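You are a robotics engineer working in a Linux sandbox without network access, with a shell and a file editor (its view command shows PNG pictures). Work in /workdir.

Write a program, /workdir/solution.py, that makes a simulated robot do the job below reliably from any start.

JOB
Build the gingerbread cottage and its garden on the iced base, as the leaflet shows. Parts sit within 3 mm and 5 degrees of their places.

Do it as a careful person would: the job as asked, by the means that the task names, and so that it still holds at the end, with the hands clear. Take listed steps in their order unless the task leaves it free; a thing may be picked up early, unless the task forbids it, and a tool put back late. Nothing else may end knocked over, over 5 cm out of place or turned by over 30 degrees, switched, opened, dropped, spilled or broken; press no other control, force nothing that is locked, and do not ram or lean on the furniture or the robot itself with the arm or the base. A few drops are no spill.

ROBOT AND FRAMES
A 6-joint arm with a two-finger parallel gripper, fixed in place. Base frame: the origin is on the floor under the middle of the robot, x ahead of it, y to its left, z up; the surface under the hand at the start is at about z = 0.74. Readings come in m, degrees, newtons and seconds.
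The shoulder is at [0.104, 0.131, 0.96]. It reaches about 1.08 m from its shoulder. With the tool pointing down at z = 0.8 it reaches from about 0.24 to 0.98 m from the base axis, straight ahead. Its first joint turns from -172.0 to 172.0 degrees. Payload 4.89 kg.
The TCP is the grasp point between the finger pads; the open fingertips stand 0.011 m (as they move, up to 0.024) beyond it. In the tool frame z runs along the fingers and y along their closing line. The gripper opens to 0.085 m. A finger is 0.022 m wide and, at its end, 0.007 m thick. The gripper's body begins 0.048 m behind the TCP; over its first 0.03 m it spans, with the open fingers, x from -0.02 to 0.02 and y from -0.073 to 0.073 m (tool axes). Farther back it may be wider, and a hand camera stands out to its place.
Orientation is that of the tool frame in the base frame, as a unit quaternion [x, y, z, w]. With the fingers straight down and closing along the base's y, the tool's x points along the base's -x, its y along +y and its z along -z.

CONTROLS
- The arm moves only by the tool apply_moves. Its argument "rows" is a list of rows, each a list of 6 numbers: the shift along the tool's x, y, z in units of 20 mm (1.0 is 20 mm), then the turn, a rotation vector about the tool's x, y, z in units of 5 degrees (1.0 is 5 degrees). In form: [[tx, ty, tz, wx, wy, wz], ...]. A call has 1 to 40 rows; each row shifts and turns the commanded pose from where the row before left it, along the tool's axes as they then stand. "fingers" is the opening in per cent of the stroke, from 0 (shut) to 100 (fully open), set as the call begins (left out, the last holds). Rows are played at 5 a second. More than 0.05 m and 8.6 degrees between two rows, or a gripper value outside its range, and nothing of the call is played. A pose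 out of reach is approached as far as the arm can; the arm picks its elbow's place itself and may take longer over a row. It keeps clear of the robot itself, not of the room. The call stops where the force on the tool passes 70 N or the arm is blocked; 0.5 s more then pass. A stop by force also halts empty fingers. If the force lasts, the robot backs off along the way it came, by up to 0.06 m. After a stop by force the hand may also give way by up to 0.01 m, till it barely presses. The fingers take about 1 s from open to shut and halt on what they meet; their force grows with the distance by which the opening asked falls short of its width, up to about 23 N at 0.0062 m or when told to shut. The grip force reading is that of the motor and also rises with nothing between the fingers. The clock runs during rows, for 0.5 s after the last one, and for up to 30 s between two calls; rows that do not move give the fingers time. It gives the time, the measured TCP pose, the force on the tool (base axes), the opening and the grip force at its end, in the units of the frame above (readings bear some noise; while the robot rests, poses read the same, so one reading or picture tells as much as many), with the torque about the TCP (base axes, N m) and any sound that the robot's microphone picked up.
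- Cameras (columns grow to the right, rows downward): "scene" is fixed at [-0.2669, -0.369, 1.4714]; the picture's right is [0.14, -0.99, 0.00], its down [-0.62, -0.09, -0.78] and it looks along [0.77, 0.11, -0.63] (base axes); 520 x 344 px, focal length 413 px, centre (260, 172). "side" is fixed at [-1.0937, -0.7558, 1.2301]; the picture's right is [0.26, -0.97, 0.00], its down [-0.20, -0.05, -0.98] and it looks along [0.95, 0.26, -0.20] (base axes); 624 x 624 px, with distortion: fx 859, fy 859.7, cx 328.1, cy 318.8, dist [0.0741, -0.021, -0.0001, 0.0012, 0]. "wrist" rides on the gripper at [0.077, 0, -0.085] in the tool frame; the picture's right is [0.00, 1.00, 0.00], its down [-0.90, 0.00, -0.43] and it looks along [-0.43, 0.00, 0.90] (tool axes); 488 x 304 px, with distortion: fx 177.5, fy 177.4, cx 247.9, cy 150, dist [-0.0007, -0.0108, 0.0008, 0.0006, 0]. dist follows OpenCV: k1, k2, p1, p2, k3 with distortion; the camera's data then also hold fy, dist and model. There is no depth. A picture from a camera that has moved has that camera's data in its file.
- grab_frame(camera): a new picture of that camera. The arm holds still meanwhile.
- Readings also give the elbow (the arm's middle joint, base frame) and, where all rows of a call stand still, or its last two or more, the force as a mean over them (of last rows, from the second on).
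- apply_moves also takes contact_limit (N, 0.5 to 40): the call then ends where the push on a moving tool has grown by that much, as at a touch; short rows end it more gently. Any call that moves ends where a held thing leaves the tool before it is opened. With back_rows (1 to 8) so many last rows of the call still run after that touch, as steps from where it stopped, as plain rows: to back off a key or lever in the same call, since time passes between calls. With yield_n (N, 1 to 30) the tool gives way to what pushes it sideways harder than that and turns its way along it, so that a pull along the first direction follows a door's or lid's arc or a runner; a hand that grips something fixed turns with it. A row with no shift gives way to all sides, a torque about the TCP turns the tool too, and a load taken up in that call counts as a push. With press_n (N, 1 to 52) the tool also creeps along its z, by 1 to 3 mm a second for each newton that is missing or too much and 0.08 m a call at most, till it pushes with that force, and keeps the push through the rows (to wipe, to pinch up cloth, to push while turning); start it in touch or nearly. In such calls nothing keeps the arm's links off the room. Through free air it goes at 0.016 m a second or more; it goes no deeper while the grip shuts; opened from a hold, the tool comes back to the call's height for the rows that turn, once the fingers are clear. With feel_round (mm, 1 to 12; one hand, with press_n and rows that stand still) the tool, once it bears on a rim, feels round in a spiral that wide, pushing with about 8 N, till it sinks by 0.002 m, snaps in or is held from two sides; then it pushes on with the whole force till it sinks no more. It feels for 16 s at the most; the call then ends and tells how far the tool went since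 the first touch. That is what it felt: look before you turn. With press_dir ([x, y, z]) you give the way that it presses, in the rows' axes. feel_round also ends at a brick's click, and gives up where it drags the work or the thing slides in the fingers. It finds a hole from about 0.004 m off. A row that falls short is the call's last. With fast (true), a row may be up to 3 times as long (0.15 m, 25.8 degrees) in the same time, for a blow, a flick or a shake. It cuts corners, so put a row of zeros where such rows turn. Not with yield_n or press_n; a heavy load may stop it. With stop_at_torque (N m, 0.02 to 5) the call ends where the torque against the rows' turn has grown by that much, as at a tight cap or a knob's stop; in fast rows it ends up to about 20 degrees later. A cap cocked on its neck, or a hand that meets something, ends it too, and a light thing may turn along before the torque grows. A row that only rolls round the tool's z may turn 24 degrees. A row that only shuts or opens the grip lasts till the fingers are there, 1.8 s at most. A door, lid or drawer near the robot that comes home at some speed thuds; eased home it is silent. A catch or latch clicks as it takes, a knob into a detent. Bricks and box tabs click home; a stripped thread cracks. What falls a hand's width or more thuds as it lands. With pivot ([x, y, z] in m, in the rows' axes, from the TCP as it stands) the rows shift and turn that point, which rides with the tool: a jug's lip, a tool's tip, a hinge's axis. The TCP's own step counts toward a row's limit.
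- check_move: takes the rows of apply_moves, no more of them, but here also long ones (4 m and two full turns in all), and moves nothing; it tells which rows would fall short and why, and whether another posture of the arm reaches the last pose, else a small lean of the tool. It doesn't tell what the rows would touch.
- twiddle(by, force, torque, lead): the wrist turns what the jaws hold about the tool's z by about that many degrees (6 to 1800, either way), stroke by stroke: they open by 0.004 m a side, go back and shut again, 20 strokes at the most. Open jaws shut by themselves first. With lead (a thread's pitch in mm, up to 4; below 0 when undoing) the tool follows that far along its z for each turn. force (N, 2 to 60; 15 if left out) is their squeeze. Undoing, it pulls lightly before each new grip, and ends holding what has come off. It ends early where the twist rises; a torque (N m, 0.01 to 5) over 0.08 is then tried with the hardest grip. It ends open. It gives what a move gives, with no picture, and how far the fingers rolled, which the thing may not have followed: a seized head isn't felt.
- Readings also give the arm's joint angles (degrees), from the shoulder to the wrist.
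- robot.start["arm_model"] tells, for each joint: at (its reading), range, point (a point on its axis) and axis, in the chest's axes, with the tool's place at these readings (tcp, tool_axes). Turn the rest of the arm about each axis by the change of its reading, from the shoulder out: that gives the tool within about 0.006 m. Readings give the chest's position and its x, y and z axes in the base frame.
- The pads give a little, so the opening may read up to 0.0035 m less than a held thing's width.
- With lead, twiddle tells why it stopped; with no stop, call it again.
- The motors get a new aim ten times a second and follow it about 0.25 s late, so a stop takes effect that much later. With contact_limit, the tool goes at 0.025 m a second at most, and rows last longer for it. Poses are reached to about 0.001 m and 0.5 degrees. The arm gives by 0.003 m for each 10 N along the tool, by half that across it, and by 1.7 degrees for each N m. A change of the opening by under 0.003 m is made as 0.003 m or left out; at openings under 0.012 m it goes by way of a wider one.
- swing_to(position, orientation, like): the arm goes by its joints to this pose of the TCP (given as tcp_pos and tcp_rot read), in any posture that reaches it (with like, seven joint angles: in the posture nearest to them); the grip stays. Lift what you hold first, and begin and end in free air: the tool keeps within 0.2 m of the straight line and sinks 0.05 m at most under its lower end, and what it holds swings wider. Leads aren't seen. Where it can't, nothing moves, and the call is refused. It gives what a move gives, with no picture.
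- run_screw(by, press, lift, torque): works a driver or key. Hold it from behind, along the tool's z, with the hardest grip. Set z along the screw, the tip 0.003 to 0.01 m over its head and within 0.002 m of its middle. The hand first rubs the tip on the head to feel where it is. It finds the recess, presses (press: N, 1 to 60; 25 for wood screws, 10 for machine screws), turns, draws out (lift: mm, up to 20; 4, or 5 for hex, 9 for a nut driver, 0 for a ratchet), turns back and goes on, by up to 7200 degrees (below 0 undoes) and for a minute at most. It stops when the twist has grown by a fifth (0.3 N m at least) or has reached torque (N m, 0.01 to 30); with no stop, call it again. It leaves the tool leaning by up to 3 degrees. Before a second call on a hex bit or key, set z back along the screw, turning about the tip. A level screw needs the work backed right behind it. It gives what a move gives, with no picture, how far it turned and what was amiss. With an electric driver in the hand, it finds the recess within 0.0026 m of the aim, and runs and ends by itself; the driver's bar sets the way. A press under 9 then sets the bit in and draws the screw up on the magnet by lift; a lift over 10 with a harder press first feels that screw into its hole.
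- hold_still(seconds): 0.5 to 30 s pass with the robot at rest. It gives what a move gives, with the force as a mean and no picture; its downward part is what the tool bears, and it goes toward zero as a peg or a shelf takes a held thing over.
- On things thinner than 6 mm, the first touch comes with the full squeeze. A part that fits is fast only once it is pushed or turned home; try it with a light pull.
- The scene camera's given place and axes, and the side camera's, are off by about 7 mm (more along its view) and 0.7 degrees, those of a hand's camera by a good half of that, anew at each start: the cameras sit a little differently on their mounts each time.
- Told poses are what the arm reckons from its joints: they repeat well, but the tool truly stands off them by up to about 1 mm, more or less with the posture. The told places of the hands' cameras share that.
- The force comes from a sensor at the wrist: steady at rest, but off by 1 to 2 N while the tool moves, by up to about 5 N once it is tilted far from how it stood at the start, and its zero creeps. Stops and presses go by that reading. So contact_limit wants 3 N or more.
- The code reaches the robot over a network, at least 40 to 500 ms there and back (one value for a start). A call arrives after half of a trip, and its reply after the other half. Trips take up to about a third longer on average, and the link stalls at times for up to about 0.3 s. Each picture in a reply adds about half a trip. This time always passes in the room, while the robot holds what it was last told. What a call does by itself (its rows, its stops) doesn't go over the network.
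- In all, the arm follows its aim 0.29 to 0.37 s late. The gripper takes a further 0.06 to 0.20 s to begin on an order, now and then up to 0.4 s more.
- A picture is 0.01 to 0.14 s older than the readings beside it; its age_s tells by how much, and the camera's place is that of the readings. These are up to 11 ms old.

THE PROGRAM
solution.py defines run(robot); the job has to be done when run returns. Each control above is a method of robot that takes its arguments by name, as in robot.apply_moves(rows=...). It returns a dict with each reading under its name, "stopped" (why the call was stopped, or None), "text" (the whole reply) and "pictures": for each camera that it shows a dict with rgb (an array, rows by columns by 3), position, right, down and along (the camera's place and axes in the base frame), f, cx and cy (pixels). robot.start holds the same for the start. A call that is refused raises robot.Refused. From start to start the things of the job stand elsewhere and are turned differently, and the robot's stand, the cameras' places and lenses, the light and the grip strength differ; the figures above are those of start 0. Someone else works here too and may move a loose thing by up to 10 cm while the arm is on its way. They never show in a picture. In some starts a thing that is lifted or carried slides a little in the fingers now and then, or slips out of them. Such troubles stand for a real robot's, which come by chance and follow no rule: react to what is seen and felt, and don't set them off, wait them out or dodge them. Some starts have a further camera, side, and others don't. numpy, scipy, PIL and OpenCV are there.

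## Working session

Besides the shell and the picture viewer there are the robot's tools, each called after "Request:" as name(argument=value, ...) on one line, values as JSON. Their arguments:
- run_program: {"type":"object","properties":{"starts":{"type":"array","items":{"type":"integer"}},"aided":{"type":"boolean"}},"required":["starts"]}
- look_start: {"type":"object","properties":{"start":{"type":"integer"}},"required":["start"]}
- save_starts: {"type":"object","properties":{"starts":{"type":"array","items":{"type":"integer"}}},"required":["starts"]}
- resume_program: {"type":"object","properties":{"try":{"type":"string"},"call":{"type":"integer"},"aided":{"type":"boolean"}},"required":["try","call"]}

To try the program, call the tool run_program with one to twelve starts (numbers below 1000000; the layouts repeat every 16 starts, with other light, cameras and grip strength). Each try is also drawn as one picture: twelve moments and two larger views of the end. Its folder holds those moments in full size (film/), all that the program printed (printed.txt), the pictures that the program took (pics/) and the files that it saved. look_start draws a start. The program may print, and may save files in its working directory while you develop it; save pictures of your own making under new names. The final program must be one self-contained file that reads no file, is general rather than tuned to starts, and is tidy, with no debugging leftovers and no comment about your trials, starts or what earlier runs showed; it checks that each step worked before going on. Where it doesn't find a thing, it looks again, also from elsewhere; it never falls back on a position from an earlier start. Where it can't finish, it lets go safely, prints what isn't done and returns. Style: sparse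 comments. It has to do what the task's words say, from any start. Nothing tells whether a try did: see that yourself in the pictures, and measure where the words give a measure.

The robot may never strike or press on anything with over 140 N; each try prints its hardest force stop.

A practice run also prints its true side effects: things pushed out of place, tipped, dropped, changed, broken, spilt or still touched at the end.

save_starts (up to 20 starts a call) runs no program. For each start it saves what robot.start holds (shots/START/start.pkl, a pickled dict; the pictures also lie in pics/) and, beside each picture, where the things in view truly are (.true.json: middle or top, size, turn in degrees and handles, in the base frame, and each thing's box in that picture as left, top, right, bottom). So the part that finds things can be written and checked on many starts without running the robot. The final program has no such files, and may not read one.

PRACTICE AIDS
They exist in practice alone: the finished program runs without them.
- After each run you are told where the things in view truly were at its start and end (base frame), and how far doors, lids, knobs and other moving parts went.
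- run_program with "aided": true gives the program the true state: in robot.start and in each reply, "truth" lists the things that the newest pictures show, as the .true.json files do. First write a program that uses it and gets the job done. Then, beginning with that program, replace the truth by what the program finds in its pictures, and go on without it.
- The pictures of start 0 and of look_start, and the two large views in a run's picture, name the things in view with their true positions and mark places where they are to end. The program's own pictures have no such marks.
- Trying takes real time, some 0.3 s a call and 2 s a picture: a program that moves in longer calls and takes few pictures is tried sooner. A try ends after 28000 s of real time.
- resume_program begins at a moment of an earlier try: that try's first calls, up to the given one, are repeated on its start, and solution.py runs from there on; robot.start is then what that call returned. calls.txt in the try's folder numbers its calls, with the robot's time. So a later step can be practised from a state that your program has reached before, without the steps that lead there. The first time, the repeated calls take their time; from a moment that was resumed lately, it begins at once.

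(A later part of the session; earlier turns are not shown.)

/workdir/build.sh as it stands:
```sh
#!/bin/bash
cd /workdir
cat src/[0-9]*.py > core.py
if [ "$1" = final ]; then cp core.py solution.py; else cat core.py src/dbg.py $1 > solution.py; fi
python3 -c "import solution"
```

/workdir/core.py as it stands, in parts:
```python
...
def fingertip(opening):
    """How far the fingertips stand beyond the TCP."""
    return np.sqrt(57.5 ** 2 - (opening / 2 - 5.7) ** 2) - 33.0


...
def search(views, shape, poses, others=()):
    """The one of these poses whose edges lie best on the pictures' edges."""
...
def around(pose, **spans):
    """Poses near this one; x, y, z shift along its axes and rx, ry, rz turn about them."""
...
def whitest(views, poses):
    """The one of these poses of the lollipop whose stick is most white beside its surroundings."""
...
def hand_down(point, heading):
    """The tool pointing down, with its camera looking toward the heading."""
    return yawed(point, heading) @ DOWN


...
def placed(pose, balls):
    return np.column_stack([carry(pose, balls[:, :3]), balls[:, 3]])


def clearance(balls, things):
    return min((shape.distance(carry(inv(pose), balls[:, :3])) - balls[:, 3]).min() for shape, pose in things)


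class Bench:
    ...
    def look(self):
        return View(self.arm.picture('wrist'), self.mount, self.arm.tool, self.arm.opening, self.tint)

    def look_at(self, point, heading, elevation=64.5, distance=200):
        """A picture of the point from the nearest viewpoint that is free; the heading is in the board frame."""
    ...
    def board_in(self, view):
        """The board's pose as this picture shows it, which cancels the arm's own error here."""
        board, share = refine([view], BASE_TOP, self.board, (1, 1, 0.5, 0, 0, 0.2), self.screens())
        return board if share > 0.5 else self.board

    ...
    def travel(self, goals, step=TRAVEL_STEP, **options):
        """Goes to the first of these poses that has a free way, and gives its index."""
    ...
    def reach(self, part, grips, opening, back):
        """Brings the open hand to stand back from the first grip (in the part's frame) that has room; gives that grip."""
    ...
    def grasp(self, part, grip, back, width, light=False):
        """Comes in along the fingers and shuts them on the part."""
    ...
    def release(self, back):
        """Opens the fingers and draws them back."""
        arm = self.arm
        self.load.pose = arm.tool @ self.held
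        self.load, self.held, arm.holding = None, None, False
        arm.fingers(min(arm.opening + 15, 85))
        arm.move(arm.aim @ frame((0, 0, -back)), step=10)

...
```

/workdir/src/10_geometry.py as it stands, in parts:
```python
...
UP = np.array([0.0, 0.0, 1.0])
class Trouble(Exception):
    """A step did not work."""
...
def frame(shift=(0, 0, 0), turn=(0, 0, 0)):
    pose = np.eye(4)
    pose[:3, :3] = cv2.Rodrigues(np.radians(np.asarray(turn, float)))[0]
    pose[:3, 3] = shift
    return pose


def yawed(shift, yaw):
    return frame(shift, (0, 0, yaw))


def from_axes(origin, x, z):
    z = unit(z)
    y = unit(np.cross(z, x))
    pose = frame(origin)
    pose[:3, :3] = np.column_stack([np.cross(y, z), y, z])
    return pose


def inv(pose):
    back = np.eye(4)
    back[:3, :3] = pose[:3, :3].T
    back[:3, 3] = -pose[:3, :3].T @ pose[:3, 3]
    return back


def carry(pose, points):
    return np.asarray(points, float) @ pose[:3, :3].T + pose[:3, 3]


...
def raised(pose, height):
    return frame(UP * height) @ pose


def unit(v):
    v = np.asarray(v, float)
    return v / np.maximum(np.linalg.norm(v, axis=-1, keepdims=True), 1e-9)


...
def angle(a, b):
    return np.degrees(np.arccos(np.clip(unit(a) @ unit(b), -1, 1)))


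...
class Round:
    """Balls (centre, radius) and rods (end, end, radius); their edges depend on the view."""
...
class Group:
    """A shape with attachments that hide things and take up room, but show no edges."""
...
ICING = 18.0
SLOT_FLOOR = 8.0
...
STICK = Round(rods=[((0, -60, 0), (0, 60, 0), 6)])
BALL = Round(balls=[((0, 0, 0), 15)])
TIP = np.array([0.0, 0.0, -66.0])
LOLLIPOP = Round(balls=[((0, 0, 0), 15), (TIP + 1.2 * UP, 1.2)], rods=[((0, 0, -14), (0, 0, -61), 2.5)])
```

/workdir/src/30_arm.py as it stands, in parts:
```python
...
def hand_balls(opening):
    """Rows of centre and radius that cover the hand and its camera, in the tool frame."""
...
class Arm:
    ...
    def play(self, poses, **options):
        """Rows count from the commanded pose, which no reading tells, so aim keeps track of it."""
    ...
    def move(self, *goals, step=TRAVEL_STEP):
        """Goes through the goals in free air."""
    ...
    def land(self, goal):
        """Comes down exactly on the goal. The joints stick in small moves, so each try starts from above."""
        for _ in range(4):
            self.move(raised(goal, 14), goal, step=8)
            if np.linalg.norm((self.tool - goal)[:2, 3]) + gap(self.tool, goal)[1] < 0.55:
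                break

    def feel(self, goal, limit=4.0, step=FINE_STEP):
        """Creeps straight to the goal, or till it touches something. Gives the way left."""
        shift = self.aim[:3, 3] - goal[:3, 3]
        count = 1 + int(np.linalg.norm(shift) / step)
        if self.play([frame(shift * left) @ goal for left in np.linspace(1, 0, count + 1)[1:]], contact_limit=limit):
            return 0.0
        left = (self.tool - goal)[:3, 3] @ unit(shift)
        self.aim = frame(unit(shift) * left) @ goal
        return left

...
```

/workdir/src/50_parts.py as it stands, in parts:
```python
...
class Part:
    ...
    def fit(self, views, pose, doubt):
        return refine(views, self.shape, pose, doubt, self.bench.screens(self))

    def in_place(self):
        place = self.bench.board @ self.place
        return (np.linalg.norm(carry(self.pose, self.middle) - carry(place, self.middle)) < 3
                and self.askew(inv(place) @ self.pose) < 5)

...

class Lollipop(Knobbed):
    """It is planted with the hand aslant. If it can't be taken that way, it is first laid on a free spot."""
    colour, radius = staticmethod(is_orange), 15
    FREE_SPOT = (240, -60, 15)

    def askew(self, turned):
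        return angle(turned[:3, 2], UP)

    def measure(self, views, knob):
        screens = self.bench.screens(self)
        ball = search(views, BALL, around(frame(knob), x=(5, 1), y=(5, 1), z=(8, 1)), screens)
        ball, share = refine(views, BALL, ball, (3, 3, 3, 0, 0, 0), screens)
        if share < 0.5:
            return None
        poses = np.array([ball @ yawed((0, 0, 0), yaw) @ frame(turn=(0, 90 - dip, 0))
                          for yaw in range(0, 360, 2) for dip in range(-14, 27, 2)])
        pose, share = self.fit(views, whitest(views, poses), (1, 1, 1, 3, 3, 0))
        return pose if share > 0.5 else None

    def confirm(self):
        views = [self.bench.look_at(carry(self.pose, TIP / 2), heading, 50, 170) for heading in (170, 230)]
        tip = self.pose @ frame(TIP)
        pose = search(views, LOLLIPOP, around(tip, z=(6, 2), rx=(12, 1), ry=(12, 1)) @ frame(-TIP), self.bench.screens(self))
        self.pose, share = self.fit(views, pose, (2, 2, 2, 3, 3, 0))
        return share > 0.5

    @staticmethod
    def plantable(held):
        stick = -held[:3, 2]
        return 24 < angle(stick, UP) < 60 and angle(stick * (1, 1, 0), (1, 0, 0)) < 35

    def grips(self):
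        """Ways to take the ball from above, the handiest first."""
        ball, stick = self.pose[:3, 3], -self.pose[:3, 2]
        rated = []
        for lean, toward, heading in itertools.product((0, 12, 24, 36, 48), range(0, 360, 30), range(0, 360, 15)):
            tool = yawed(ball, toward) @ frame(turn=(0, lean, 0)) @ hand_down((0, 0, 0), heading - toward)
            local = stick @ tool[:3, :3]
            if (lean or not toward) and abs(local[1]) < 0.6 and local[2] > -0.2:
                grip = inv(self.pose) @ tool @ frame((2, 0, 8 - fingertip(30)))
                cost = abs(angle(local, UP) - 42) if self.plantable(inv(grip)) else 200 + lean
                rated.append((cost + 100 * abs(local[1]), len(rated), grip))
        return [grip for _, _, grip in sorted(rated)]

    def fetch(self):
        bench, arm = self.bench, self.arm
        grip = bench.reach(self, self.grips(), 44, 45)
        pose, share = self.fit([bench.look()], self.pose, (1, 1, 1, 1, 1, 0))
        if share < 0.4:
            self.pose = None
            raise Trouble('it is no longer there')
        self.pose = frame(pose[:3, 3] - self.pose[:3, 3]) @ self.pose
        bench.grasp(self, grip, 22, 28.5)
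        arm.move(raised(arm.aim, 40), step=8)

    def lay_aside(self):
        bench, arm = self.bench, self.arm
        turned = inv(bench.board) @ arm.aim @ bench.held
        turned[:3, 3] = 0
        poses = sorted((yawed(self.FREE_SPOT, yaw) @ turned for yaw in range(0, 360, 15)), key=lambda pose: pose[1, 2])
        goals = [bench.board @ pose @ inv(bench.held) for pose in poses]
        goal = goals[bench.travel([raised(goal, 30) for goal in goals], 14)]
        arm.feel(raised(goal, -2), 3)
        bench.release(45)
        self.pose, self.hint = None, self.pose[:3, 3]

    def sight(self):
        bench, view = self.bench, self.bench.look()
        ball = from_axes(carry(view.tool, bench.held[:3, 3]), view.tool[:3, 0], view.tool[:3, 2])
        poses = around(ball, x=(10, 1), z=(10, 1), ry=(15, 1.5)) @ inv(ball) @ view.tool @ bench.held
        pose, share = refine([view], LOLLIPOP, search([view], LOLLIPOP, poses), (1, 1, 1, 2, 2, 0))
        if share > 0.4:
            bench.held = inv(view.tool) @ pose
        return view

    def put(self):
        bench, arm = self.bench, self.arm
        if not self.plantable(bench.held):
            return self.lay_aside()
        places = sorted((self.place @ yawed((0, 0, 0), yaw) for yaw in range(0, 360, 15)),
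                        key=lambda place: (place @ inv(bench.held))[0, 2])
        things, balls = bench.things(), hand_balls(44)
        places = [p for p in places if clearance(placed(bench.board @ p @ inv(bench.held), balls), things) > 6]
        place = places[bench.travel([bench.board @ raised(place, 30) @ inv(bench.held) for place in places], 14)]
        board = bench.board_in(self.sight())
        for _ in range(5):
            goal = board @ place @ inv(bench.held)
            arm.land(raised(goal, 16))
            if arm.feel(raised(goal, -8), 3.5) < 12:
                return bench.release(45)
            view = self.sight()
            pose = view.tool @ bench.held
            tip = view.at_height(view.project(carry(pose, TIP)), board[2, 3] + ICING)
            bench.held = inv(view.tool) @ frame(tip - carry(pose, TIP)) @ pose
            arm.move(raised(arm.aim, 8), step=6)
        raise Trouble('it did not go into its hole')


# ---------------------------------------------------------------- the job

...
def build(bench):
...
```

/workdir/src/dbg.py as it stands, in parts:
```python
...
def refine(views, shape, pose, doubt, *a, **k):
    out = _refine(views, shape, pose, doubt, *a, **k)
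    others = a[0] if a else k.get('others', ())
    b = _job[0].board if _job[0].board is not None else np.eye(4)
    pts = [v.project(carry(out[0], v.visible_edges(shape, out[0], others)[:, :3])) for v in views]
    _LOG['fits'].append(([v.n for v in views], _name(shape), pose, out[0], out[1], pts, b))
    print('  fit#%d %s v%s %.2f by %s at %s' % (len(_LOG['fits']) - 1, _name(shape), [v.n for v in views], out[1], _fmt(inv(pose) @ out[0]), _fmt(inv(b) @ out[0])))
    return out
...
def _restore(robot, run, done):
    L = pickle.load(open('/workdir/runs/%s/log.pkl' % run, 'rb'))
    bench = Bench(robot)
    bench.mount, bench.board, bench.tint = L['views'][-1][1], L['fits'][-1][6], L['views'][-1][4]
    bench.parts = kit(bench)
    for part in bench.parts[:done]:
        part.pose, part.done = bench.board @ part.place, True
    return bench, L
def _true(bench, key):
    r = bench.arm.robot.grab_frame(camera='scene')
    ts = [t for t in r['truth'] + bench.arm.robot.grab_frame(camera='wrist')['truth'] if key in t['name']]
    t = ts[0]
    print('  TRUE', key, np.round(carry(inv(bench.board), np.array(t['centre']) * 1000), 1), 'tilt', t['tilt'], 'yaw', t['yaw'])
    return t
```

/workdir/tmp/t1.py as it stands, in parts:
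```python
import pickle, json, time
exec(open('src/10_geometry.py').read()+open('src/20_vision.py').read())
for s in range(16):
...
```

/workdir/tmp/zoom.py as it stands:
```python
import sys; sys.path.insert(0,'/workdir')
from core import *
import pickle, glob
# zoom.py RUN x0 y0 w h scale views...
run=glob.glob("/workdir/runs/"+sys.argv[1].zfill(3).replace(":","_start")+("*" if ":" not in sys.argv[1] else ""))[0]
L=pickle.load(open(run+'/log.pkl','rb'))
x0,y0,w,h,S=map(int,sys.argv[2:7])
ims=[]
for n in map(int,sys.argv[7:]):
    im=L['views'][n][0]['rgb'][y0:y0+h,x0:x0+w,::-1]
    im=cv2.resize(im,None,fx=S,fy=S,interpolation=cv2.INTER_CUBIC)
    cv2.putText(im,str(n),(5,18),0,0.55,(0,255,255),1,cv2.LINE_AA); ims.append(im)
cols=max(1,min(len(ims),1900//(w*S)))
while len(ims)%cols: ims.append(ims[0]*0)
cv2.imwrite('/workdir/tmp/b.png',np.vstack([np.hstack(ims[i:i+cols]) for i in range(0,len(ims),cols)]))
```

```bash
cd /workdir && cat shots/7/pics/*scene*.true.json | head -120; sed -n 1,200p runs/020_start7/printed.txt | tail -120
```

```text
{"time_s": 0.0, "things": [{"name": "gingerbread wall", "centre": [0.633, 0.003, 0.783], "size": [0.116, 0.007, 0.066], "yaw": -135.0, "tilt": 0, "foot_top_z": [0.75, 0.816], "box": [259, 269, 288, 344]}, {"name": "gingerbread wall", "centre": [0.682, -0.046, 0.783], "size": [0.116, 0.007, 0.066], "yaw": -135.0, "tilt": 0, "foot_top_z": [0.75, 0.816], "box": [218, 258, 252, 331]}, {"name": "door gable", "centre": [0.732, -0.096, 0.809], "size": [0.141, 0.007, 0.118], "yaw": -135.0, "tilt": 0, "foot_top_z": [0.75, 0.868], "box": [177, 244, 219, 317]}, {"name": "window gable", "centre": [0.781, -0.145, 0.809], "size": [0.141, 0.007, 0.118], "yaw": -135.0, "tilt": 0, "foot_top_z": [0.75, 0.868], "box": [141, 235, 187, 305]}, {"name":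 "gingerbread roof", "centre": [0.258, -0.385, 0.763], "size": [0.076, 0.124, 0.026], "yaw": -45.0, "tilt": 0, "foot_top_z": [0.75, 0.776], "box": [323, 152, 363, 181]}, {"name": "gingerbread roof", "centre": [0.329, -0.456, 0.763], "size": [0.076, 0.124, 0.026], "yaw": -45.0, "tilt": 0, "foot_top_z": [0.75, 0.776], "box": [287, 145, 327, 173]}, {"name": "striped candy stick", "centre": [0.212, -0.502, 0.77], "size": [0.012, 0.12, 0.012], "yaw": -135.0, "tilt": 0, "foot_top_z": [0.764, 0.776], "box": [316, 132, 358, 144]}, {"name": "notched tree biscuit", "centre": [0.406, -0.513, 0.791], "size": [0.064, 0.007, 0.082], "yaw": -135.0, "tilt": 0, "foot_top_z": [0.75, 0.832], "box": [268, 127, 279, 158]}, {"name": "pointed tree biscuit", "centre": [0.336, -0.583, 0.802], "size": [0.064, 0.007, 0.104], "yaw": -135.0, "tilt": 0, "foot_top_z": [0.75, 0.854], "box": [281, 108, 288, 141]}, {"name": "orange lollipop", "centre": [0.739, -0.249, 0.756], "size": [0.03, 0.03, 0.081], "yaw": -112.0, "tilt": 70, "foot_top_z": [0.728, 0.784], "box": [183, 231, 197, 246]}, {"name": "iced cottage base", "centre": [0.491, -0.279, 0.759], "size": [0.256, 0.196, 0.018], "yaw": -135.0, "tilt": 0, "foot_top_z": [0.75, 0.768], "box": [219, 169, 335, 254]}, {"name": "grey biscuit board", "centre": [0.491, -0.279, 0.755], "size": [0.84, 0.3, 0.03], "yaw": -135.0, "tilt": 0, "foot_top_z": [0.74, 0.77], "box": [114, 125, 377, 344]}, {"name": "cottage leaflet", "centre": [0.865, -0.396, 0.873], "size": [0.42, 0.193, 0.265], "yaw": -147.0, "tilt": 0, "foot_top_z": [0.74, 1.005], "box": [0, 78, 202, 298]}]}  feel left 1.36 [-0.1  0.4 -1.4] stop [0.1 2.3 2.1] w 18.3 g 11.1
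== confirm left roof t=230 cpu 11 call 118
  fit#31 ROOF v[31] 0.85 by [-0.1, -0.5, 0.9] [0.4, 2.4, -0.1] at [-56.9, 4.9, 106.7] [0.5, -42.7, 0.3]
== hunt right roof t=237 cpu 11 call 120
  fit#32 ROOF v[33, 34] 0.98 by [0.4, 0.3, 0.8] [0.0, 2.0, 0.6] at [240.1, 9.2, 0.9] [1.6, 1.5, -89.9]
== fetch right roof t=248 cpu 14 call 127
  fit#33 ROOF v[35] 0.70 by [0.5, -0.1, 0.3] [0.0, 0.1, -0.1] at [240.0, 8.7, 1.1] [1.7, 1.6, -90.0]
  feel left 0.00 [-0.1 -0.  -0.4]  [-0.8  0.4  0.5] w 39.6 g 0.1
  grasped w 18.3 g 9.7 held [-0.0, 0.0, 32.3] [179.9, -0.2, 0.2]
== put right roof t=262 cpu 14 call 134
  T v36 true-est [ 9.  -0.3  8.9] tilt 47
  fit#34 ROOF v[36] 0.50 by [0.8, -0.1, -0.4] [-0.2, -0.4, 0.0] at [12.2, 4.7, 128.1] [65.1, -0.2, 167.7]
  fit#35 BASE_TOP v[36] 0.00 by [0.0, 0.0, 0.0] [0.0, 0.0, 0.0] at [0.0, 0.0, 0.0] [0.0, 0.0, 0.0]
  feel left 1.89 [ 1.2 -0.3 -1.8] stop [-0.9 -0.6 -1.3] w 18.3 g 10.3
== confirm right roof t=273 cpu 14 call 140
  fit#36 ROOF v[37] 0.75 by [0.2, 0.0, 0.5] [-1.4, 1.7, -0.2] at [-3.2, 5.8, 106.8] [65.8, -2.3, 166.9]
== confirm candy stick t=280 cpu 15 call 142
  fit#37 STICK v[38] 0.87 by [0.4, -0.4, -0.1] [0.1, 0.0, -0.1] at [355.4, -40.4, 19.9] [0.1, 0.0, -0.1]
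== fetch candy stick t=284 cpu 15 call 144
  fit#38 STICK v[38, 39] 0.80 by [-0.4, -0.1, 0.7] [-0.2, -0.0, -0.2] at [355.0, -40.5, 20.6] [-0.1, 0.0, -0.3]
  feel left 0.00 [ 0.5  0.6 -0.1]  [-0.3  0.3  0.4] w 32.4 g 0.0
  grasped w 11.7 g 9.2 held [-0.5, -0.5, 20.6] [-127.4, 127.1, 0.2]
== put candy stick t=293 cpu 15 call 151
  landed off 1.89 mm 0.27 deg
  T v40 true-est [-0.1 -1.8  1.7] tilt 12
  fit#39 STICK v[40] 0.77 by [-0.8, -0.2, 0.2] [0.5, -0.0, -0.1] at [-31.6, 5.4, 163.1] [0.4, -0.0, -0.3]
  fit#40 BASE_TOP v[40] 0.98 by [0.3, -0.0, 0.2] [0.0, 0.0, -0.0] at [0.3, -0.0, 0.2] [0.0, 0.0, -0.0]
  feel left 1.98 [-0.8  0.4 -2. ] stop [-0.5 -0.2  0.6] w 11.7 g 9.4
== confirm candy stick t=306 cpu 15 call 157
  fit#41 STICK v[41] 0.84 by [0.3, 0.2, -0.2] [0.1, -0.0, -0.0] at [-29.8, 6.0, 142.5] [0.1, -0.2, 0.0]
== confirm notched tree t=309 cpu 15 call 159
  fit#42 NOTCHED_TREE v[42] 0.51 by [0.8, -0.1, -0.1] [-0.2, 0.0, -0.1] at [225.8, 104.9, -0.1] [0.5, 0.0, -0.1]
== fetch notched tree t=314 cpu 15 call 161
  fit#43 NOTCHED_TREE v[42, 43] 0.60 by [-0.1, -0.0, -0.1] [-0.1, -0.0, -0.0] at [225.7, 104.9, -0.2] [0.4, -0.0, -0.1]
  feel left 0.00 [-0.2  0.1  0.2]  [-0.5  0.2  0.5] w 22.8 g 0.2
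  grasped w 6.9 g 2.1 held [0.2, -0.1, 71.8] [180.0, 0.0, 0.0]
== put notched tree t=326 cpu 15 call 169
  feel left 0.95 [ 0.8 -0.2 -0.9] stop [-0.4  0.   0.7] w 6.9 g 2.8
  touch-down: hung lower by -0.6
  T v44 true-est [ 0.1 -0.5  0.8] tilt 1
  fit#44 NOTCHED_TREE v[44] 0.55 by [0.0, 0.1, 0.0] [-0.2, -0.0, 0.0] at [78.4, -34.8, 31.8] [-0.2, 0.1, -0.0]
  fit#45 BASE_TOP v[44] 0.99 by [-0.2, 0.1, 0.1] [0.0, 0.0, -0.0] at [-0.2, 0.1, 0.1] [0.0, 0.0, -0.0]
  feel left 0.00 [ 0.1 -0.1  0.6]  [-0.5 -0.2  0. ] w 6.9 g 2.0
  feel left 1.12 [ 0.5  0.  -1.1] stop [-0.4  0.1 -0.3] w 6.9 g 1.7
== confirm notched tree t=353 cpu 16 call 182
  fit#46 NOTCHED_TREE v[45] 0.65 by [-0.5, 1.3, -2.3] [0.4, -0.9, -1.1] at [76.0, -33.8, 4.4] [-0.3, -1.1, -1.4]
  fit#47 NOTCHED_TREE v[45, 46] 0.62 by [0.3, -0.3, 0.1] [0.1, -0.2, -0.6] at [77.8, -35.3, 6.8] [-0.6, -0.4, -0.9]
== confirm pointed tree t=359 cpu 16 call 186
  fit#48 POINTED_TREE v[47] 0.64 by [1.1, -0.3, -0.1] [0.4, 0.1, -0.1] at [325.1, 104.7, -0.1] [0.4, 0.1, -0.1]
== fetch pointed tree t=364 cpu 16 call 188
  fit#49 POINTED_TREE v[47, 48] 0.65 by [-0.0, -0.1, -0.1] [-0.1, -0.0, -0.1] at [325.1, 104.6, -0.2] [0.3, 0.0, -0.1]
  feel left 0.00 [ 0.4  0.5 -0.6]  [-0.1  0.4  0.3] w 21.9 g 0.1
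  grasped w 6.9 g 3.0 held [-0.6, -0.5, 108.1] [-179.9, 0.0, -0.2]
== put pointed tree t=375 cpu 16 call 196
  feel left 1.20 [-0.1  0.1 -1.2] stop [-0.3 -0.3  1. ] w 6.9 g 2.5
  touch-down: hung lower by -0.3
  T v49 true-est [ 0.3 -1.   0.9] tilt 0
  fit#50 POINTED_TREE v[49] 0.69 by [0.0, -0.3, -0.0] [0.3, -0.0, -0.1] at [77.4, -35.2, 103.7] [0.1, -0.5, -90.0]
  fit#51 BASE_TOP v[49] 0.86 by [-0.5, 0.1, -0.1] [0.0, 0.0, 0.1] at [-0.5, 0.1, -0.1] [0.0, 0.0, 0.1]
  feel left 1.36 [-0.1  0.4 -1.4] stop [-0.4  0.   0.6] w 6.9 g 2.1
== confirm pointed tree t=404 cpu 16 call 206
  fit#52 POINTED_TREE v[50] 0.69 by [-0.5, 0.0, -0.1] [-0.2, -0.0, -0.6] at [76.8, -34.1, 6.7] [0.2, -0.2, -90.5]
== hunt lollipop t=406 cpu 17 call 208
  fit#53 BALL v[52, 53] 0.67 by [0.4, -0.1, -0.8] [0.0, 0.0, 0.0] at [-180.2, 135.3, 13.6] [0.0, 0.0, 134.9]
  fit#54 LOLLIPOP v[52, 53] 0.61 by [0.1, 0.0, -0.2] [-0.3, 0.6, 0.0] at [-180.2, 135.4, 13.5] [36.8, 68.1, -48.4]
== fetch lollipop t=418 cpu 17 call 215
  fit#55 LOLLIPOP v[54] 0.78 by [0.1, 0.2, 0.6] [0.2, 0.4, -0.0] at [-179.7, 135.0, 13.5] [37.1, 68.3, -48.4]
  feel left 0.00 [-0.1  0.3 -0.4]  [-1.2 -0.2 -0.3] w 42.9 g 0.0
  grasped w 28.5 g 7.7 held [-1.8, -0.4, 16.2] [-7.0, -128.7, 2.8]
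== put lollipop t=434 cpu 17 call 222
  T v55 true-est [ -0.8   0.2 -23.9] tilt 5
  fit#56 LOLLIPOP v[55] 0.47 by [0.1, -0.1, 0.4] [-0.0, -0.3, -0.0] at [79.5, 53.1, 105.9] [-0.4, 0.2, -179.9]
  fit#57 BASE_TOP v[55] 1.00 by [0.5, -0.4, -0.1] [0.0, 0.0, 0.0] at [0.5, -0.4, -0.1] [0.0, 0.0, 0.0]
  feel left 8.22 [-6.5 -0.  -5.1] stop [-1. -1. -1.] w 28.5 g 8.5
== confirm lollipop t=462 cpu 18 call 232
  fit#58 LOLLIPOP v[56, 57] 0.81 by [-0.6, 0.4, 0.0] [-0.2, -0.5, 0.0] at [91.0, 52.6, 73.5] [11.4, 1.4, 179.6]
== fetch lollipop t=468 cpu 18 call 236
  fit#59 LOLLIPOP v[58] 0.88 by [-0.4, -0.5, -0.2] [0.2, 0.1, 0.0] at [91.4, 53.0, 73.3] [11.3, 1.8, 179.6]
  feel left 0.00 [-1.1  0.1 -0.1]  [-0.9 -1.3 -1.3] w 42.3 g 0.1
  grasped w 27.9 g 8.2 held [-0.8, -0.1, 16.0] [17.6, -138.3, -8.0]
== put lollipop t=479 cpu 18 call 243
  T v59 true-est [ -0.2  -0.8 -24.9] tilt 2
  fit#60 LOLLIPOP v[59] 0.58 by [0.1, 0.1, 0.4] [0.3, -0.1, -0.0] at [80.9, 51.6, 105.5] [0.1, 0.6, 165.1]
  fit#61 BASE_TOP v[59] 1.00 by [0.2, -0.2, -0.1] [0.0, 0.0, 0.0] at [0.2, -0.2, -0.1] [0.0, 0.0, 0.0]
  feel left 8.34 [-5.2 -0.4 -6.5] stop [-0.5 -1.1  0.1] w 27.9 g 9.5
== confirm lollipop t=494 cpu 19 call 252
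  fit#62 LOLLIPOP v[60, 61] 0.76 by [-0.5, -0.3, -0.2] [0.8, -0.5, 0.0] at [92.8, 58.1, 72.9] [12.2, 10.1, 164.4]
== fetch lollipop t=499 cpu 19 call 256
  fit#63 LOLLIPOP v[62] 0.78 by [0.2, -0.1, 0.5] [0.1, -0.4, -0.0] at [92.8, 58.3, 73.4] [12.8, 10.2, 164.3]
  feel left 0.00 [ 0.5 -0.3 -0.4]  [-0.6  1.1  0.5] w 42.0 g 0.0
  grasped w 27.9 g 8.5 held [-2.4, 0.3, 16.3] [-84.7, -116.8, 32.2]
== put lollipop t=514 cpu 19 call 263
  T v63 true-est [  0.8  -0.4 -25.4] tilt 1
  fit#64 LOLLIPOP v[63] 0.43 by [-0.1, 0.1, -0.1] [0.5, 0.0, -0.0] at [85.6, 52.4, 97.8] [14.2, -10.2, -104.5]
  fit#65 BASE_TOP v[63] 0.99 by [-0.2, -0.3, -0.1] [0.0, 0.0, 0.0] at [-0.2, -0.3, -0.1] [0.0, 0.0, 0.0]
  feel left 9.32 [-7.8 -0.4 -5. ] stop [-1.1 -1.2 -1. ] w 27.9 g 8.1
== confirm lollipop t=526 cpu 20 call 269
  fit#66 LOLLIPOP v[64, 65] 0.23 by [-0.2, 0.4, 0.2] [-0.1, 0.1, -0.0] at [81.9, 47.4, 71.3] [3.0, 4.1, -105.1]
== hunt lollipop t=532 cpu 20 call 273
  fit#67 BALL v[67, 68] 0.78 by [0.4, -0.1, -0.3] [0.0, 0.0, 0.0] at [124.0, 14.3, 32.8] [0.0, 0.0, 134.9]
  fit#68 LOLLIPOP v[67, 68] 0.77 by [0.1, 0.1, 0.1] [-0.2, -2.2, -0.0] at [124.1, 14.4, 32.7] [-12.2, 81.1, 14.1]
== fetch lollipop t=546 cpu 20 call 280
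  fit#69 LOLLIPOP v[69] 0.71 by [0.5, -0.4, 0.2] [0.2, -0.5, -0.0] at [124.4, 14.1, 32.3] [-12.0, 80.6, 14.0]
  feel left 0.00 [ 0.   0.2 -0.7]  [-0.7 -0.9 -1.2] w 42.9 g 0.0
  grasped w 27.9 g 8.4 held [-2.0, -0.2, 16.4] [-1.3, -134.1, -2.5]
== put lollipop t=560 cpu 20 call 287
  T v70 true-est [ -0.7   0.1 -25. ] tilt 2
  fit#70 LOLLIPOP v[70] 0.48 by [-0.1, -0.3, -0.0] [0.2, 0.4, -0.0] at [95.8, 52.4, 102.7] [22.0, -0.4, -178.4]
  fit#71 BASE_TOP v[70] 0.98 by [0.4, -0.2, -0.4] [0.0, 0.0, 0.0] at [0.4, -0.2, -0.4] [0.0, 0.0, 0.0]
  feel left 11.87 [-10.4   0.   -5.7] stop [-0.3 -0.4 -1.6] w 27.9 g 8.8
== confirm lollipop t=578 cpu 21 call 294
  fit#72 LOLLIPOP v[71, 72] 0.32 by [-0.0, -0.5, 0.5] [-0.3, 0.3, 0.0] at [69.4, 48.1, 76.6] [-18.2, -6.6, 178.9]
== hunt lollipop t=585 cpu 21 call 298
  fit#73 BALL v[74, 75] 0.64 by [-0.3, 0.2, -0.9] [0.0, 0.0, 0.0] at [101.3, 51.1, 32.4] [0.0, 0.0, 134.9]
  fit#74 LOLLIPOP v[74, 75] 0.73 by [0.1, 0.1, -0.0] [-0.2, -0.0, -0.0] at [101.3, 51.2, 32.3] [3.1, 73.9, -4.2]
== fetch lollipop t=598 cpu 22 call 305
  fit#75 LOLLIPOP v[76] 0.68 by [0.3, -0.4, 0.4] [-0.8, -0.1, 0.0] at [101.7, 50.8, 32.1] [2.3, 73.8, -3.7]
  feel left 0.00 [-0.2 -0.1 -0.4]  [-1.2 -1.2 -0.3] w 42.9 g 0.0
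  grasped w 28.5 g 8.1 held [-1.8, 0.2, 16.4] [11.1, -140.6, -4.7]
== put lollipop t=614 cpu 22 call 312
```

```bash
cd /workdir && cat tmp/tip.py; python3 tmp/zoom.py 20 144 60 200 220 3 55 59 70; grep -n "fit#.*LOLLIPOP" runs/016_start*/printed.txt runs/017*/printed.txt runs/018*/printed.txt | head -40
```

```text
import sys; sys.path.insert(0,'/workdir')
from core import *
import pickle
L=pickle.load(open('runs/020_start7/log.pkl','rb'))
b=L['fits'][-1][6]
for vs,name,before,after,share,pts,_ in L['fits']:
    if name=='BALL':
        views=[View(*L['views'][n]) for n in vs]
        out=[]
        for r in (13.5,14,14.25,14.5,15):
            p,s=refine(views,Round(balls=[((0,0,0),r)]),after,(3,3,3,0,0,0))
            out.append('%.2f z%.1f'%(s,(inv(b)@p)[2,3]))
        print(vs,out)
def tip_search(view,pose):
    poses=around(pose,rx=(10,0.33),ry=(14,0.33))
    axis=poses[:,None,:3,2]; centre=poses[:,None,:3,3]
    side=unit(np.cross(axis,centre-view.eye)); 
    down=unit(np.cross(side,centre-63.5*axis-view.eye)); down*=np.sign((down*-axis).sum(-1,keepdims=True))
    along=np.arange(-62,-44,2.0)[:,None]
    turn=np.radians(np.arange(-60,61,20))[:,None]
    out=np.concatenate([np.repeat(side,len(along),1),np.repeat(-side,len(along),1),np.cos(turn)*down+np.sin(turn)*side],1)
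    core=np.concatenate([centre+along*axis]*2+[np.repeat(centre-63.5*axis,len(turn),1)],1)
    grey=np.log(view.rgb.mean(2)+20)
    inner,outer=(view.sample(grey,view.project(core+k*out)) for k in (1.7,3.3))
    d=np.clip(outer-inner,-0.15,0.15); n=len(along)
    parts=np.stack([d[:,:n].mean(1),d[:,n:2*n].mean(1),d[:,2*n:].mean(1)],1)
    sc=np.sqrt(abs(parts)).sum(1)
    return poses[sc.argmax()],parts[sc.argmax()]
ims=[]
for k in (55,59,63,70,77,78,89,96,97,98,99,100,101):
    v=View(*L['views'][k]); pose=v.tool@L['held'][k][1]
    ball=from_axes(pose[:3,3],v.tool[:3,0],v.tool[:3,2])
    B=Round(balls=[((0,0,0),14.2)])
    p=search([v],B,around(ball,x=(10,0.5),z=(10,2)))
    p,s=refine([v],B,p,(2,0.5,2,0,0,0))
    pose=frame(p[:3,3]-pose[:3,3])@pose
    q,parts=tip_search(v,pose)
    t=[t for t in L['truth'][k] if 'lolli' in t['name']][0]
    print(k,'ball share %.2f'%s,np.round((inv(ball)@p)[:3,3],1),'tilt %.1f true %d'%(angle(q[:3,2],UP),t['tilt']),'true-est centre',np.round(carry(inv(b),np.array(t['centre'])*1000)-carry(inv(b)@q,(0,0,-25.5)),1),np.round(parts,2))
    c=v.project(carry(q,[(0,0,-40)]))[0]
    im=cv2.getRectSubPix(L['views'][k][0]['rgb'],(50,120),tuple(c))[:,:,::-1]; im=cv2.resize(im,None,fx=5,fy=5,interpolation=cv2.INTER_CUBIC)
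    for u in (v.project(carry(q,[(0,0,-63.5),(0,0,-50),(0,0,-20)]))-c+(25,60))*5: cv2.circle(im,tuple(u.astype(int).tolist()),2,(0,255,0),-1)
    ims.append(im)
ims.append(ims[0]*0)
cv2.imwrite('tmp/a.png',np.vstack([np.hstack(ims[:7]),np.hstack(ims[7:])]))
runs/018_start0/printed.txt:104:  fit#27 LOLLIPOP views [74, 75] share 0.68 moved [-0.11, -0.21, -0.61] [-1.06, -1.5, 0.0] at [-174.99, 167.06, 3.38] [-49.33, 82.6, 47.31]
runs/018_start2/printed.txt:106:  fit#28 LOLLIPOP views [76, 77] share 0.87 moved [-0.18, 0.01, 0.05] [-0.62, 2.16, -0.0] at [-61.47, -163.51, 4.37] [75.69, 67.61, -72.88]
runs/018_start2/printed.txt:107:  fit#29 LOLLIPOP views [78] share 0.71 moved [-0.2, -0.14, -0.19] [0.36, 0.4, 0.0] at [-61.6, -163.31, 4.58] [76.27, 67.71, -72.93]
runs/018_start4/printed.txt:101:  fit#27 LOLLIPOP views [70, 71] share 0.73 moved [-0.26, 0.08, 0.04] [1.09, 0.18, -0.0] at [-355.07, -2.8, 13.88] [98.08, -0.47, -150.52]
runs/018_start5/printed.txt:106:  fit#27 LOLLIPOP views [74, 75] share 0.65 moved [0.14, 0.01, 0.01] [0.06, -3.57, -0.0] at [-145.65, -136.18, 13.36] [-75.51, 44.31, 99.44]
runs/018_start5/printed.txt:107:  fit#28 LOLLIPOP views [76] share 0.67 moved [-0.14, 0.03, -0.58] [-0.02, 0.12, -0.0] at [-145.39, -136.71, 13.34] [-75.63, 44.36, 99.39]
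runs/018_start6/printed.txt:101:  fit#28 LOLLIPOP views [69, 70] share 0.76 moved [-0.37, 0.06, 0.17] [-0.31, -2.03, 0.0] at [-73.4, 118.41, 14.13] [34.77, 70.24, -44.64]
runs/018_start8/printed.txt:107:  fit#29 LOLLIPOP views [84, 85] share 0.73 moved [0.0, 0.02, -0.01] [0.0, -0.0, 0.0] at [285.13, -115.31, -12.03] [-7.22, 97.8, 6.27]
```

View /workdir/tmp/b.png

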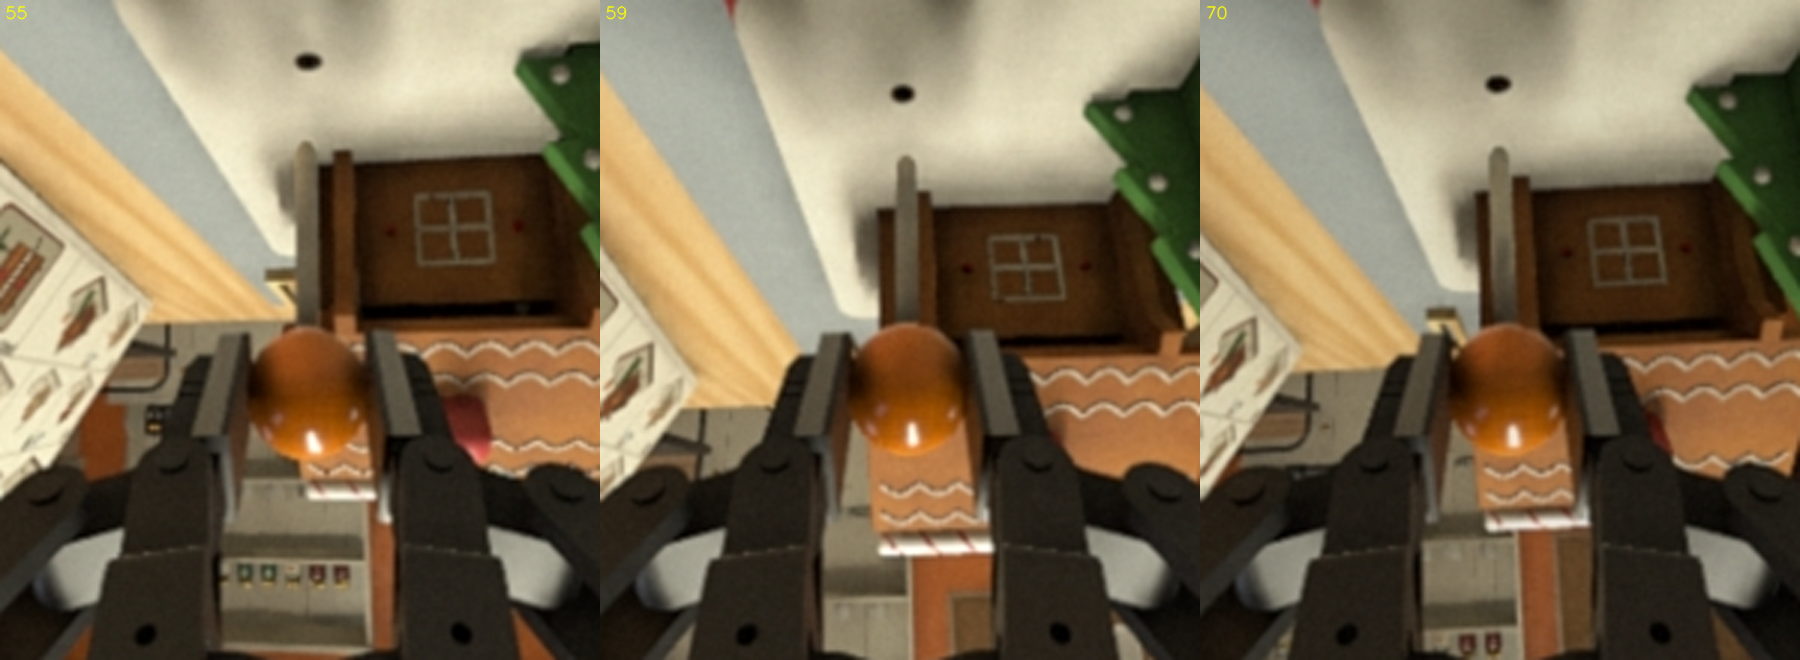

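```bash
cd /workdir && python3 - <<'EOF'
import re
p='src/10_geometry.py'; s=open(p).read()
s=s.replace("""BALL = Round(balls=[((0, 0, 0), 15)])
TIP = np.array([0.0, 0.0, -66.0])
LOLLIPOP = Round(balls=[((0, 0, 0), 15), (TIP + 1.2 * UP, 1.2)], rods=[((0, 0, -14), (0, 0, -61), 2.5)])
""","""BALL = Round(balls=[((0, 0, 0), 14.4)])
TIP = np.array([0.0, 0.0, -66.0])
LOLLIPOP = Round(balls=[((0, 0, 0), 14.4), (TIP + 1.2 * UP, 1.2)], rods=[((0, 0, -14), (0, 0, -61), 2.5)])
NIB = Group(Round(balls=[(2.5 * UP, 2.5)]), Round(rods=[(2.5 * UP, 60 * UP, 2.6)]))
""")
open(p,'w').write(s)

p='src/30_arm.py'; s=open(p).read()
s=s.replace('''    def feel(self, goal''','''    def nudge(self, point, goal):
        """Brings a point that rides with the tool to the goal, in shifts that stop short of it."""
        for _ in range(5):
            miss = goal - carry(self.tool, point)
            if np.linalg.norm(miss) < 0.4:
                break
            self.play([frame(miss * share) @ self.aim for share in (0.4, 0.8, 0.8)])

    def feel(self, goal''')
open(p,'w').write(s)

p='src/50_parts.py'; s=open(p).read()
a=s.index('class Lollipop'); b=s.index('# ---------------------------------------------------------------- the job')
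new='''class Lollipop(Knobbed):
    """It is planted with the hand aslant. If it can't be taken that way, it is first laid on a free spot."""
    colour, radius = staticmethod(is_orange), 15
    middle = 0.39 * TIP
    FREE_SPOT = (240, -60, 15)
    STOP = (26, 12, ICING - SLOT_FLOOR)

    def askew(self, turned):
        return angle(turned[:3, 2], UP)

    def in_hole(self, pose):
        return np.linalg.norm(carry(pose, TIP) - carry(self.bench.board @ self.place, TIP)) < 6

    def measure(self, views, knob):
        screens = self.bench.screens(self)
        ball = search(views, BALL, around(frame(knob), x=(5, 1), y=(5, 1), z=(8, 1)), screens)
        ball, share = refine(views, BALL, ball, (3, 3, 3, 0, 0, 0), screens)
        if share < 0.5:
            return None
        poses = np.array([ball @ yawed((0, 0, 0), yaw) @ frame(turn=(0, 90 - dip, 0))
                          for yaw in range(0, 360, 2) for dip in range(-14, 27, 2)])
        tip = carry(self.bench.board @ self.place, TIP)
        planted = ball[2, 3] - tip[2] > 55
        pose = from_axes(ball[:3, 3], (1, 0, 0), ball[:3, 3] - tip) if planted else whitest(views, poses)
        pose, share = self.fit(views, pose, (1, 1, 1, 3, 3, 0))
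        return pose if share > 0.5 else None

    def confirm(self):
        bench = self.bench
        views = [bench.look_at(carry(self.pose, TIP / 2), heading, 50, 170) for heading in (150, 230)]
        poses = around(bench.board @ self.place @ frame(TIP), rx=(18, 1), ry=(18, 1)) @ frame(-TIP)
        self.pose, share = self.fit(views, search(views, LOLLIPOP, poses, bench.screens(self)), (2, 2, 1, 3, 3, 0))
        return share > 0.5 and self.in_hole(self.pose)

    @staticmethod
    def plantable(held):
        stick = -held[:3, 2]
        return 24 < angle(stick, UP) < 60 and angle(stick * (1, 1, 0), (1, 0, 0)) < 35

    def grips(self):
        """Ways to take the ball from above, the handiest first."""
        ball, stick = self.pose[:3, 3], -self.pose[:3, 2]
        rated = []
        for lean, toward, heading in itertools.product((0, 12, 24, 36, 48), range(0, 360, 30), range(0, 360, 15)):
            tool = yawed(ball, toward) @ frame(turn=(0, lean, 0)) @ hand_down((0, 0, 0), heading - toward)
            local = stick @ tool[:3, :3]
            if (lean or not toward) and abs(local[1]) < 0.6 and local[2] > -0.2:
                grip = inv(self.pose) @ tool @ frame((2, 0, 8 - fingertip(30)))
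                handy = self.plantable(inv(grip)) and not self.in_hole(self.pose)
                rated.append(((abs(angle(local, UP) - 42) if handy else 200 + lean) + 100 * abs(local[1]), len(rated), grip))
        return [grip for _, _, grip in sorted(rated)]

    def fetch(self):
        bench, arm = self.bench, self.arm
        grip = bench.reach(self, self.grips(), 44, 45)
        pose, share = refine([bench.look()], BALL, self.pose, (1, 1, 0.3, 0, 0, 0), bench.screens(self))
        if share < 0.4:
            self.pose = None
            raise Trouble('it is no longer there')
        self.pose = pose
        bench.grasp(self, grip, 22, 28.5)
        bench.held[1, 3] = 0
        if not self.in_hole(pose):
            arm.move(raised(arm.aim, 40), step=8)

    def lay_aside(self):
        bench, arm = self.bench, self.arm
        turned = inv(bench.board) @ arm.aim @ bench.held
        turned[:3, 3] = 0
        poses = sorted((yawed(self.FREE_SPOT, yaw) @ turned for yaw in range(0, 360, 15)), key=lambda pose: pose[1, 2])
        goals = [bench.board @ pose @ inv(bench.held) for pose in poses]
        goal = goals[bench.travel([raised(goal, 30) for goal in goals], 14)]
        arm.feel(raised(goal, -2), 3)
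        bench.release(45)
        self.pose, self.hint = None, self.pose[:3, 3]

    def sight(self, stop):
        """Sets the tip on flat icing, where one picture tells its place. Gives the board's pose."""
        bench, arm = self.bench, self.arm
        if arm.feel(raised(stop @ inv(bench.held), -8), 3) == 0:
            raise Trouble('its tip did not touch the icing')
        view = bench.look()
        board = bench.board_in(view)
        tip = carry(inv(board) @ view.tool @ bench.held, TIP)
        nib = search([view], NIB, around(board @ frame((*tip[:2], ICING)), x=(12, 0.4), y=(8, 0.4)))
        ball = carry(view.tool, bench.held[:3, 3]) + (ICING - tip[2]) * UP
        pose = from_axes(nib[:3, 3], (view.tool @ bench.held)[:3, 0], ball - nib[:3, 3]) @ frame(-TIP)
        bench.held = inv(view.tool) @ pose
        return board

    def plant(self):
        bench, arm = self.bench, self.arm
        places = sorted((self.place @ yawed((0, 0, 0), yaw) for yaw in range(0, 360, 15)),
                        key=lambda place: (place @ inv(bench.held))[0, 2])
        things, balls = bench.things(), hand_balls(44)
        places = [p for p in places if clearance(placed(bench.board @ p @ inv(bench.held), balls), things) > 6]
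        stops = [bench.board @ frame(self.STOP) @ place for place in places]
        choice = bench.travel([raised(stop, 20) @ inv(bench.held) for stop in stops], 14)
        board = self.sight(stops[choice])
        for miss in ((0, 0), (3, 0), (-3, 0), (0, 3), (0, -3)):
            goal = board @ frame((*miss, 0)) @ places[choice] @ inv(bench.held)
            arm.move(raised(arm.aim, 8), step=6)
            arm.land(raised(goal, 16))
            if arm.feel(raised(goal, -4), 3) < 7:
                return
        raise Trouble('it did not go into its hole')

    def put(self):
        bench, arm = self.bench, self.arm
        if not self.in_hole(arm.tool @ bench.held):
            if not self.plantable(bench.held):
                return self.lay_aside()
            self.plant()
        # The hole has play: the stick stays upright only if it is last drawn flat against one side.
        side = unit(np.cross(arm.tool[:3, 1], UP))
        for shift in (3.5, -2.0):
            arm.nudge(bench.held[:3, 3], carry(bench.board, self.place[:3, 3]) + shift * side + 1.5 * UP)
        arm.feel(raised(arm.aim, -5), 3, 1.5)
        bench.release(45)


'''
s=s[:a]+new+s[b:]
open(p,'w').write(s)
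EOF
cat > tmp/exp8.py <<'EOF'

def _run(robot):
    bench, L = _restore(robot, '020_start7', 9); arm = bench.arm
    lolly = bench.parts[-1]
    build(bench)
    _true(bench, 'lolli')
    for k in range(4):
        print('again', k)
        lolly.fetch(); lolly.put(); lolly.confirm(); print('in place', lolly.in_place()); _true(bench, 'lolli')
EOF
sed -i "s/print('\\\\n' \* 30)/print('\\\\n' * 45)/" src/dbg.py
./build.sh tmp/exp8.py
```

```text
(no output)
```

Request:
resume_program(try="020_start7", call=208, aided=true)

```text
start 7: the program ran to its end; ended at 648 s after 135 calls; force stops 0; side effects: none; picture: runs/023_start7/film.png
truly, at the start (base frame, m): gingerbread wall middle [0.633, 0.003, 0.783], turned -135.0 degrees; gingerbread wall middle [0.682, -0.046, 0.783], turned -135.0 degrees; door gable middle [0.732, -0.096, 0.809], turned -135.0 degrees; window gable middle [0.781, -0.145, 0.809], turned -135.0 degrees; gingerbread roof middle [0.258, -0.385, 0.763], turned -45.0 degrees; gingerbread roof middle [0.329, -0.456, 0.763], turned -45.0 degrees; striped candy stick middle [0.212, -0.502, 0.77], turned -135.0 degrees; notched tree biscuit middle [0.406, -0.513, 0.791], turned -135.0 degrees; pointed tree biscuit middle [0.336, -0.583, 0.802], turned -135.0 degrees; orange lollipop middle [0.739, -0.249, 0.756], turned -112.0 degrees; iced cottage base middle [0.491, -0.279, 0.759], turned -135.0 degrees; grey biscuit board middle [0.491, -0.279, 0.755], turned -135.0 degrees; cottage leaflet middle [0.865, -0.396, 0.873], turned -147.0 degrees
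truly, at the end (base frame, m): gingerbread wall middle [0.546, -0.232, 0.791], turned 135.0 degrees; gingerbread wall middle [0.487, -0.292, 0.791], turned 135.0 degrees; door gable middle [0.489, -0.234, 0.827], turned -135.0 degrees; window gable middle [0.545, -0.29, 0.827], turned -135.0 degrees; gingerbread roof middle [0.543, -0.235, 0.867], turned 45.0 degrees; gingerbread roof middle [0.49, -0.289, 0.867], turned -135.0 degrees; striped candy stick middle [0.516, -0.262, 0.892], turned -135.0 degrees; notched tree biscuit middle [0.412, -0.31, 0.799], turned -135.0 degrees; pointed tree biscuit middle [0.412, -0.309, 0.81], turned 135.0 degrees; orange lollipop middle [0.462, -0.374, 0.798], turned 104.0 degrees; iced cottage base middle [0.491, -0.279, 0.759], turned -135.0 degrees; grey biscuit board middle [0.491, -0.279, 0.755], turned -135.0 degrees; cottage leaflet middle [0.865, -0.396, 0.873], turned -147.0 degrees
[83.  50.9 48.6] tilt 0 yaw 105.0
again 0
== fetch lollipop t=484 cpu 2 call 37
  fit#5 BALL v[7] 0.98 by [0.1, 0.0, 0.0] [0.0, 0.0, 0.0] at [81.7, 51.3, 74.5] [-0.5, -0.0, -0.0]
  feel left 0.00 [ 0.4 -0.1  0.2]  [-1.   0.3  0.8] w 42.3 g 0.0
  grasped w 28.5 g 10.0 held [-2.4, 0.1, 15.6] [127.3, 126.7, 0.4]
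== put lollipop t=502 cpu 3 call 44
  feel left 3.31 [-0.1 -0.3 -3.3] stop [-1.2  0.1  0.3] w 28.5 g 10.0
== confirm lollipop t=515 cpu 3 call 53
  fit#6 LOLLIPOP v[8, 9] 0.84 by [0.9, -0.1, 0.7] [-0.3, 0.3, -0.0] at [79.4, 61.2, 74.0] [-8.3, -2.7, -0.0]
in place False
  TRUE lolli [81.6 56.5 48.6] tilt 9 yaw 105.0
again 1
== fetch lollipop t=526 cpu 3 call 57
  fit#7 BALL v[10] 1.00 by [0.1, -0.2, 0.0] [0.0, 0.0, 0.0] at [79.5, 61.0, 74.1] [-8.3, -2.7, -0.0]
  feel left 0.00 [0.6 0.6 0.2]  [-0.7 -0.5  0.3] w 42.3 g 0.0
  grasped w 27.6 g 6.7 held [-2.6, -0.6, 15.5] [105.5, 136.9, 7.1]
== put lollipop t=544 cpu 3 call 64
  feel left 3.89 [ 0.3 -0.2 -3.9] stop [-0.5 -0.1  0.6] w 27.9 g 7.1
== confirm lollipop t=561 cpu 3 call 76
  fit#8 LOLLIPOP v[11, 12] 0.92 by [0.1, -0.0, 0.9] [-0.6, -0.8, -0.0] at [76.3, 61.3, 74.0] [-8.6, -5.8, 0.0]
in place False
  TRUE lolli [80.1 56.6 48.6] tilt 11 yaw 104.0
again 2
== fetch lollipop t=572 cpu 4 call 80
  fit#9 BALL v[13] 1.00 by [0.1, -0.0, 0.0] [0.0, 0.0, 0.0] at [76.4, 61.3, 74.1] [-8.6, -5.8, 0.0]
  feel left 0.00 [ 0.4  0.1 -0.3]  [-0.3  0.5  0.6] w 42.0 g 0.1
  grasped w 28.5 g 9.8 held [-2.6, -0.0, 16.1] [85.3, 147.5, 6.7]
== put lollipop t=589 cpu 4 call 87
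  feel left 4.32 [ 0.8  0.2 -4.3] stop [-0.5 -0.2  0.4] w 28.5 g 9.0
== confirm lollipop t=606 cpu 4 call 99
  fit#10 LOLLIPOP v[14, 15] 0.88 by [0.0, -0.0, 0.8] [-0.4, -1.3, -0.0] at [72.8, 61.2, 73.5] [-8.4, -9.3, 0.1]
in place False
  TRUE lolli [77.3 56.6 48.6] tilt 13 yaw 104.0
again 3
== fetch lollipop t=617 cpu 4 call 103
  fit#11 BALL v[16] 1.00 by [-0.2, -0.0, 0.0] [0.0, 0.0, 0.0] at [72.5, 61.2, 73.5] [-8.4, -9.3, 0.1]
  feel left 0.00 [ 0.6  0.  -0.7]  [-0.5 -0.2  0.6] w 42.3 g 0.1
  grasped w 27.6 g 8.7 held [-2.2, 0.2, 16.3] [161.6, -67.0, -17.5]
== put lollipop t=627 cpu 5 call 109
  feel left 4.33 [ 0.2 -0.3 -4.3] stop [0.1 0.4 1.1] w 27.6 g 8.8
== confirm lollipop t=643 cpu 5 call 120
  fit#12 LOLLIPOP v[17, 18] 0.87 by [0.4, 0.5, 0.9] [-0.3, 0.5, 0.0] at [91.7, 42.0, 73.5] [8.7, 8.5, 0.1]
in place False
  TRUE lolli [88.6 45.2 48.6] tilt 13 yaw 104.0














































END t=648 cpu 5 views 19 not done: []
```

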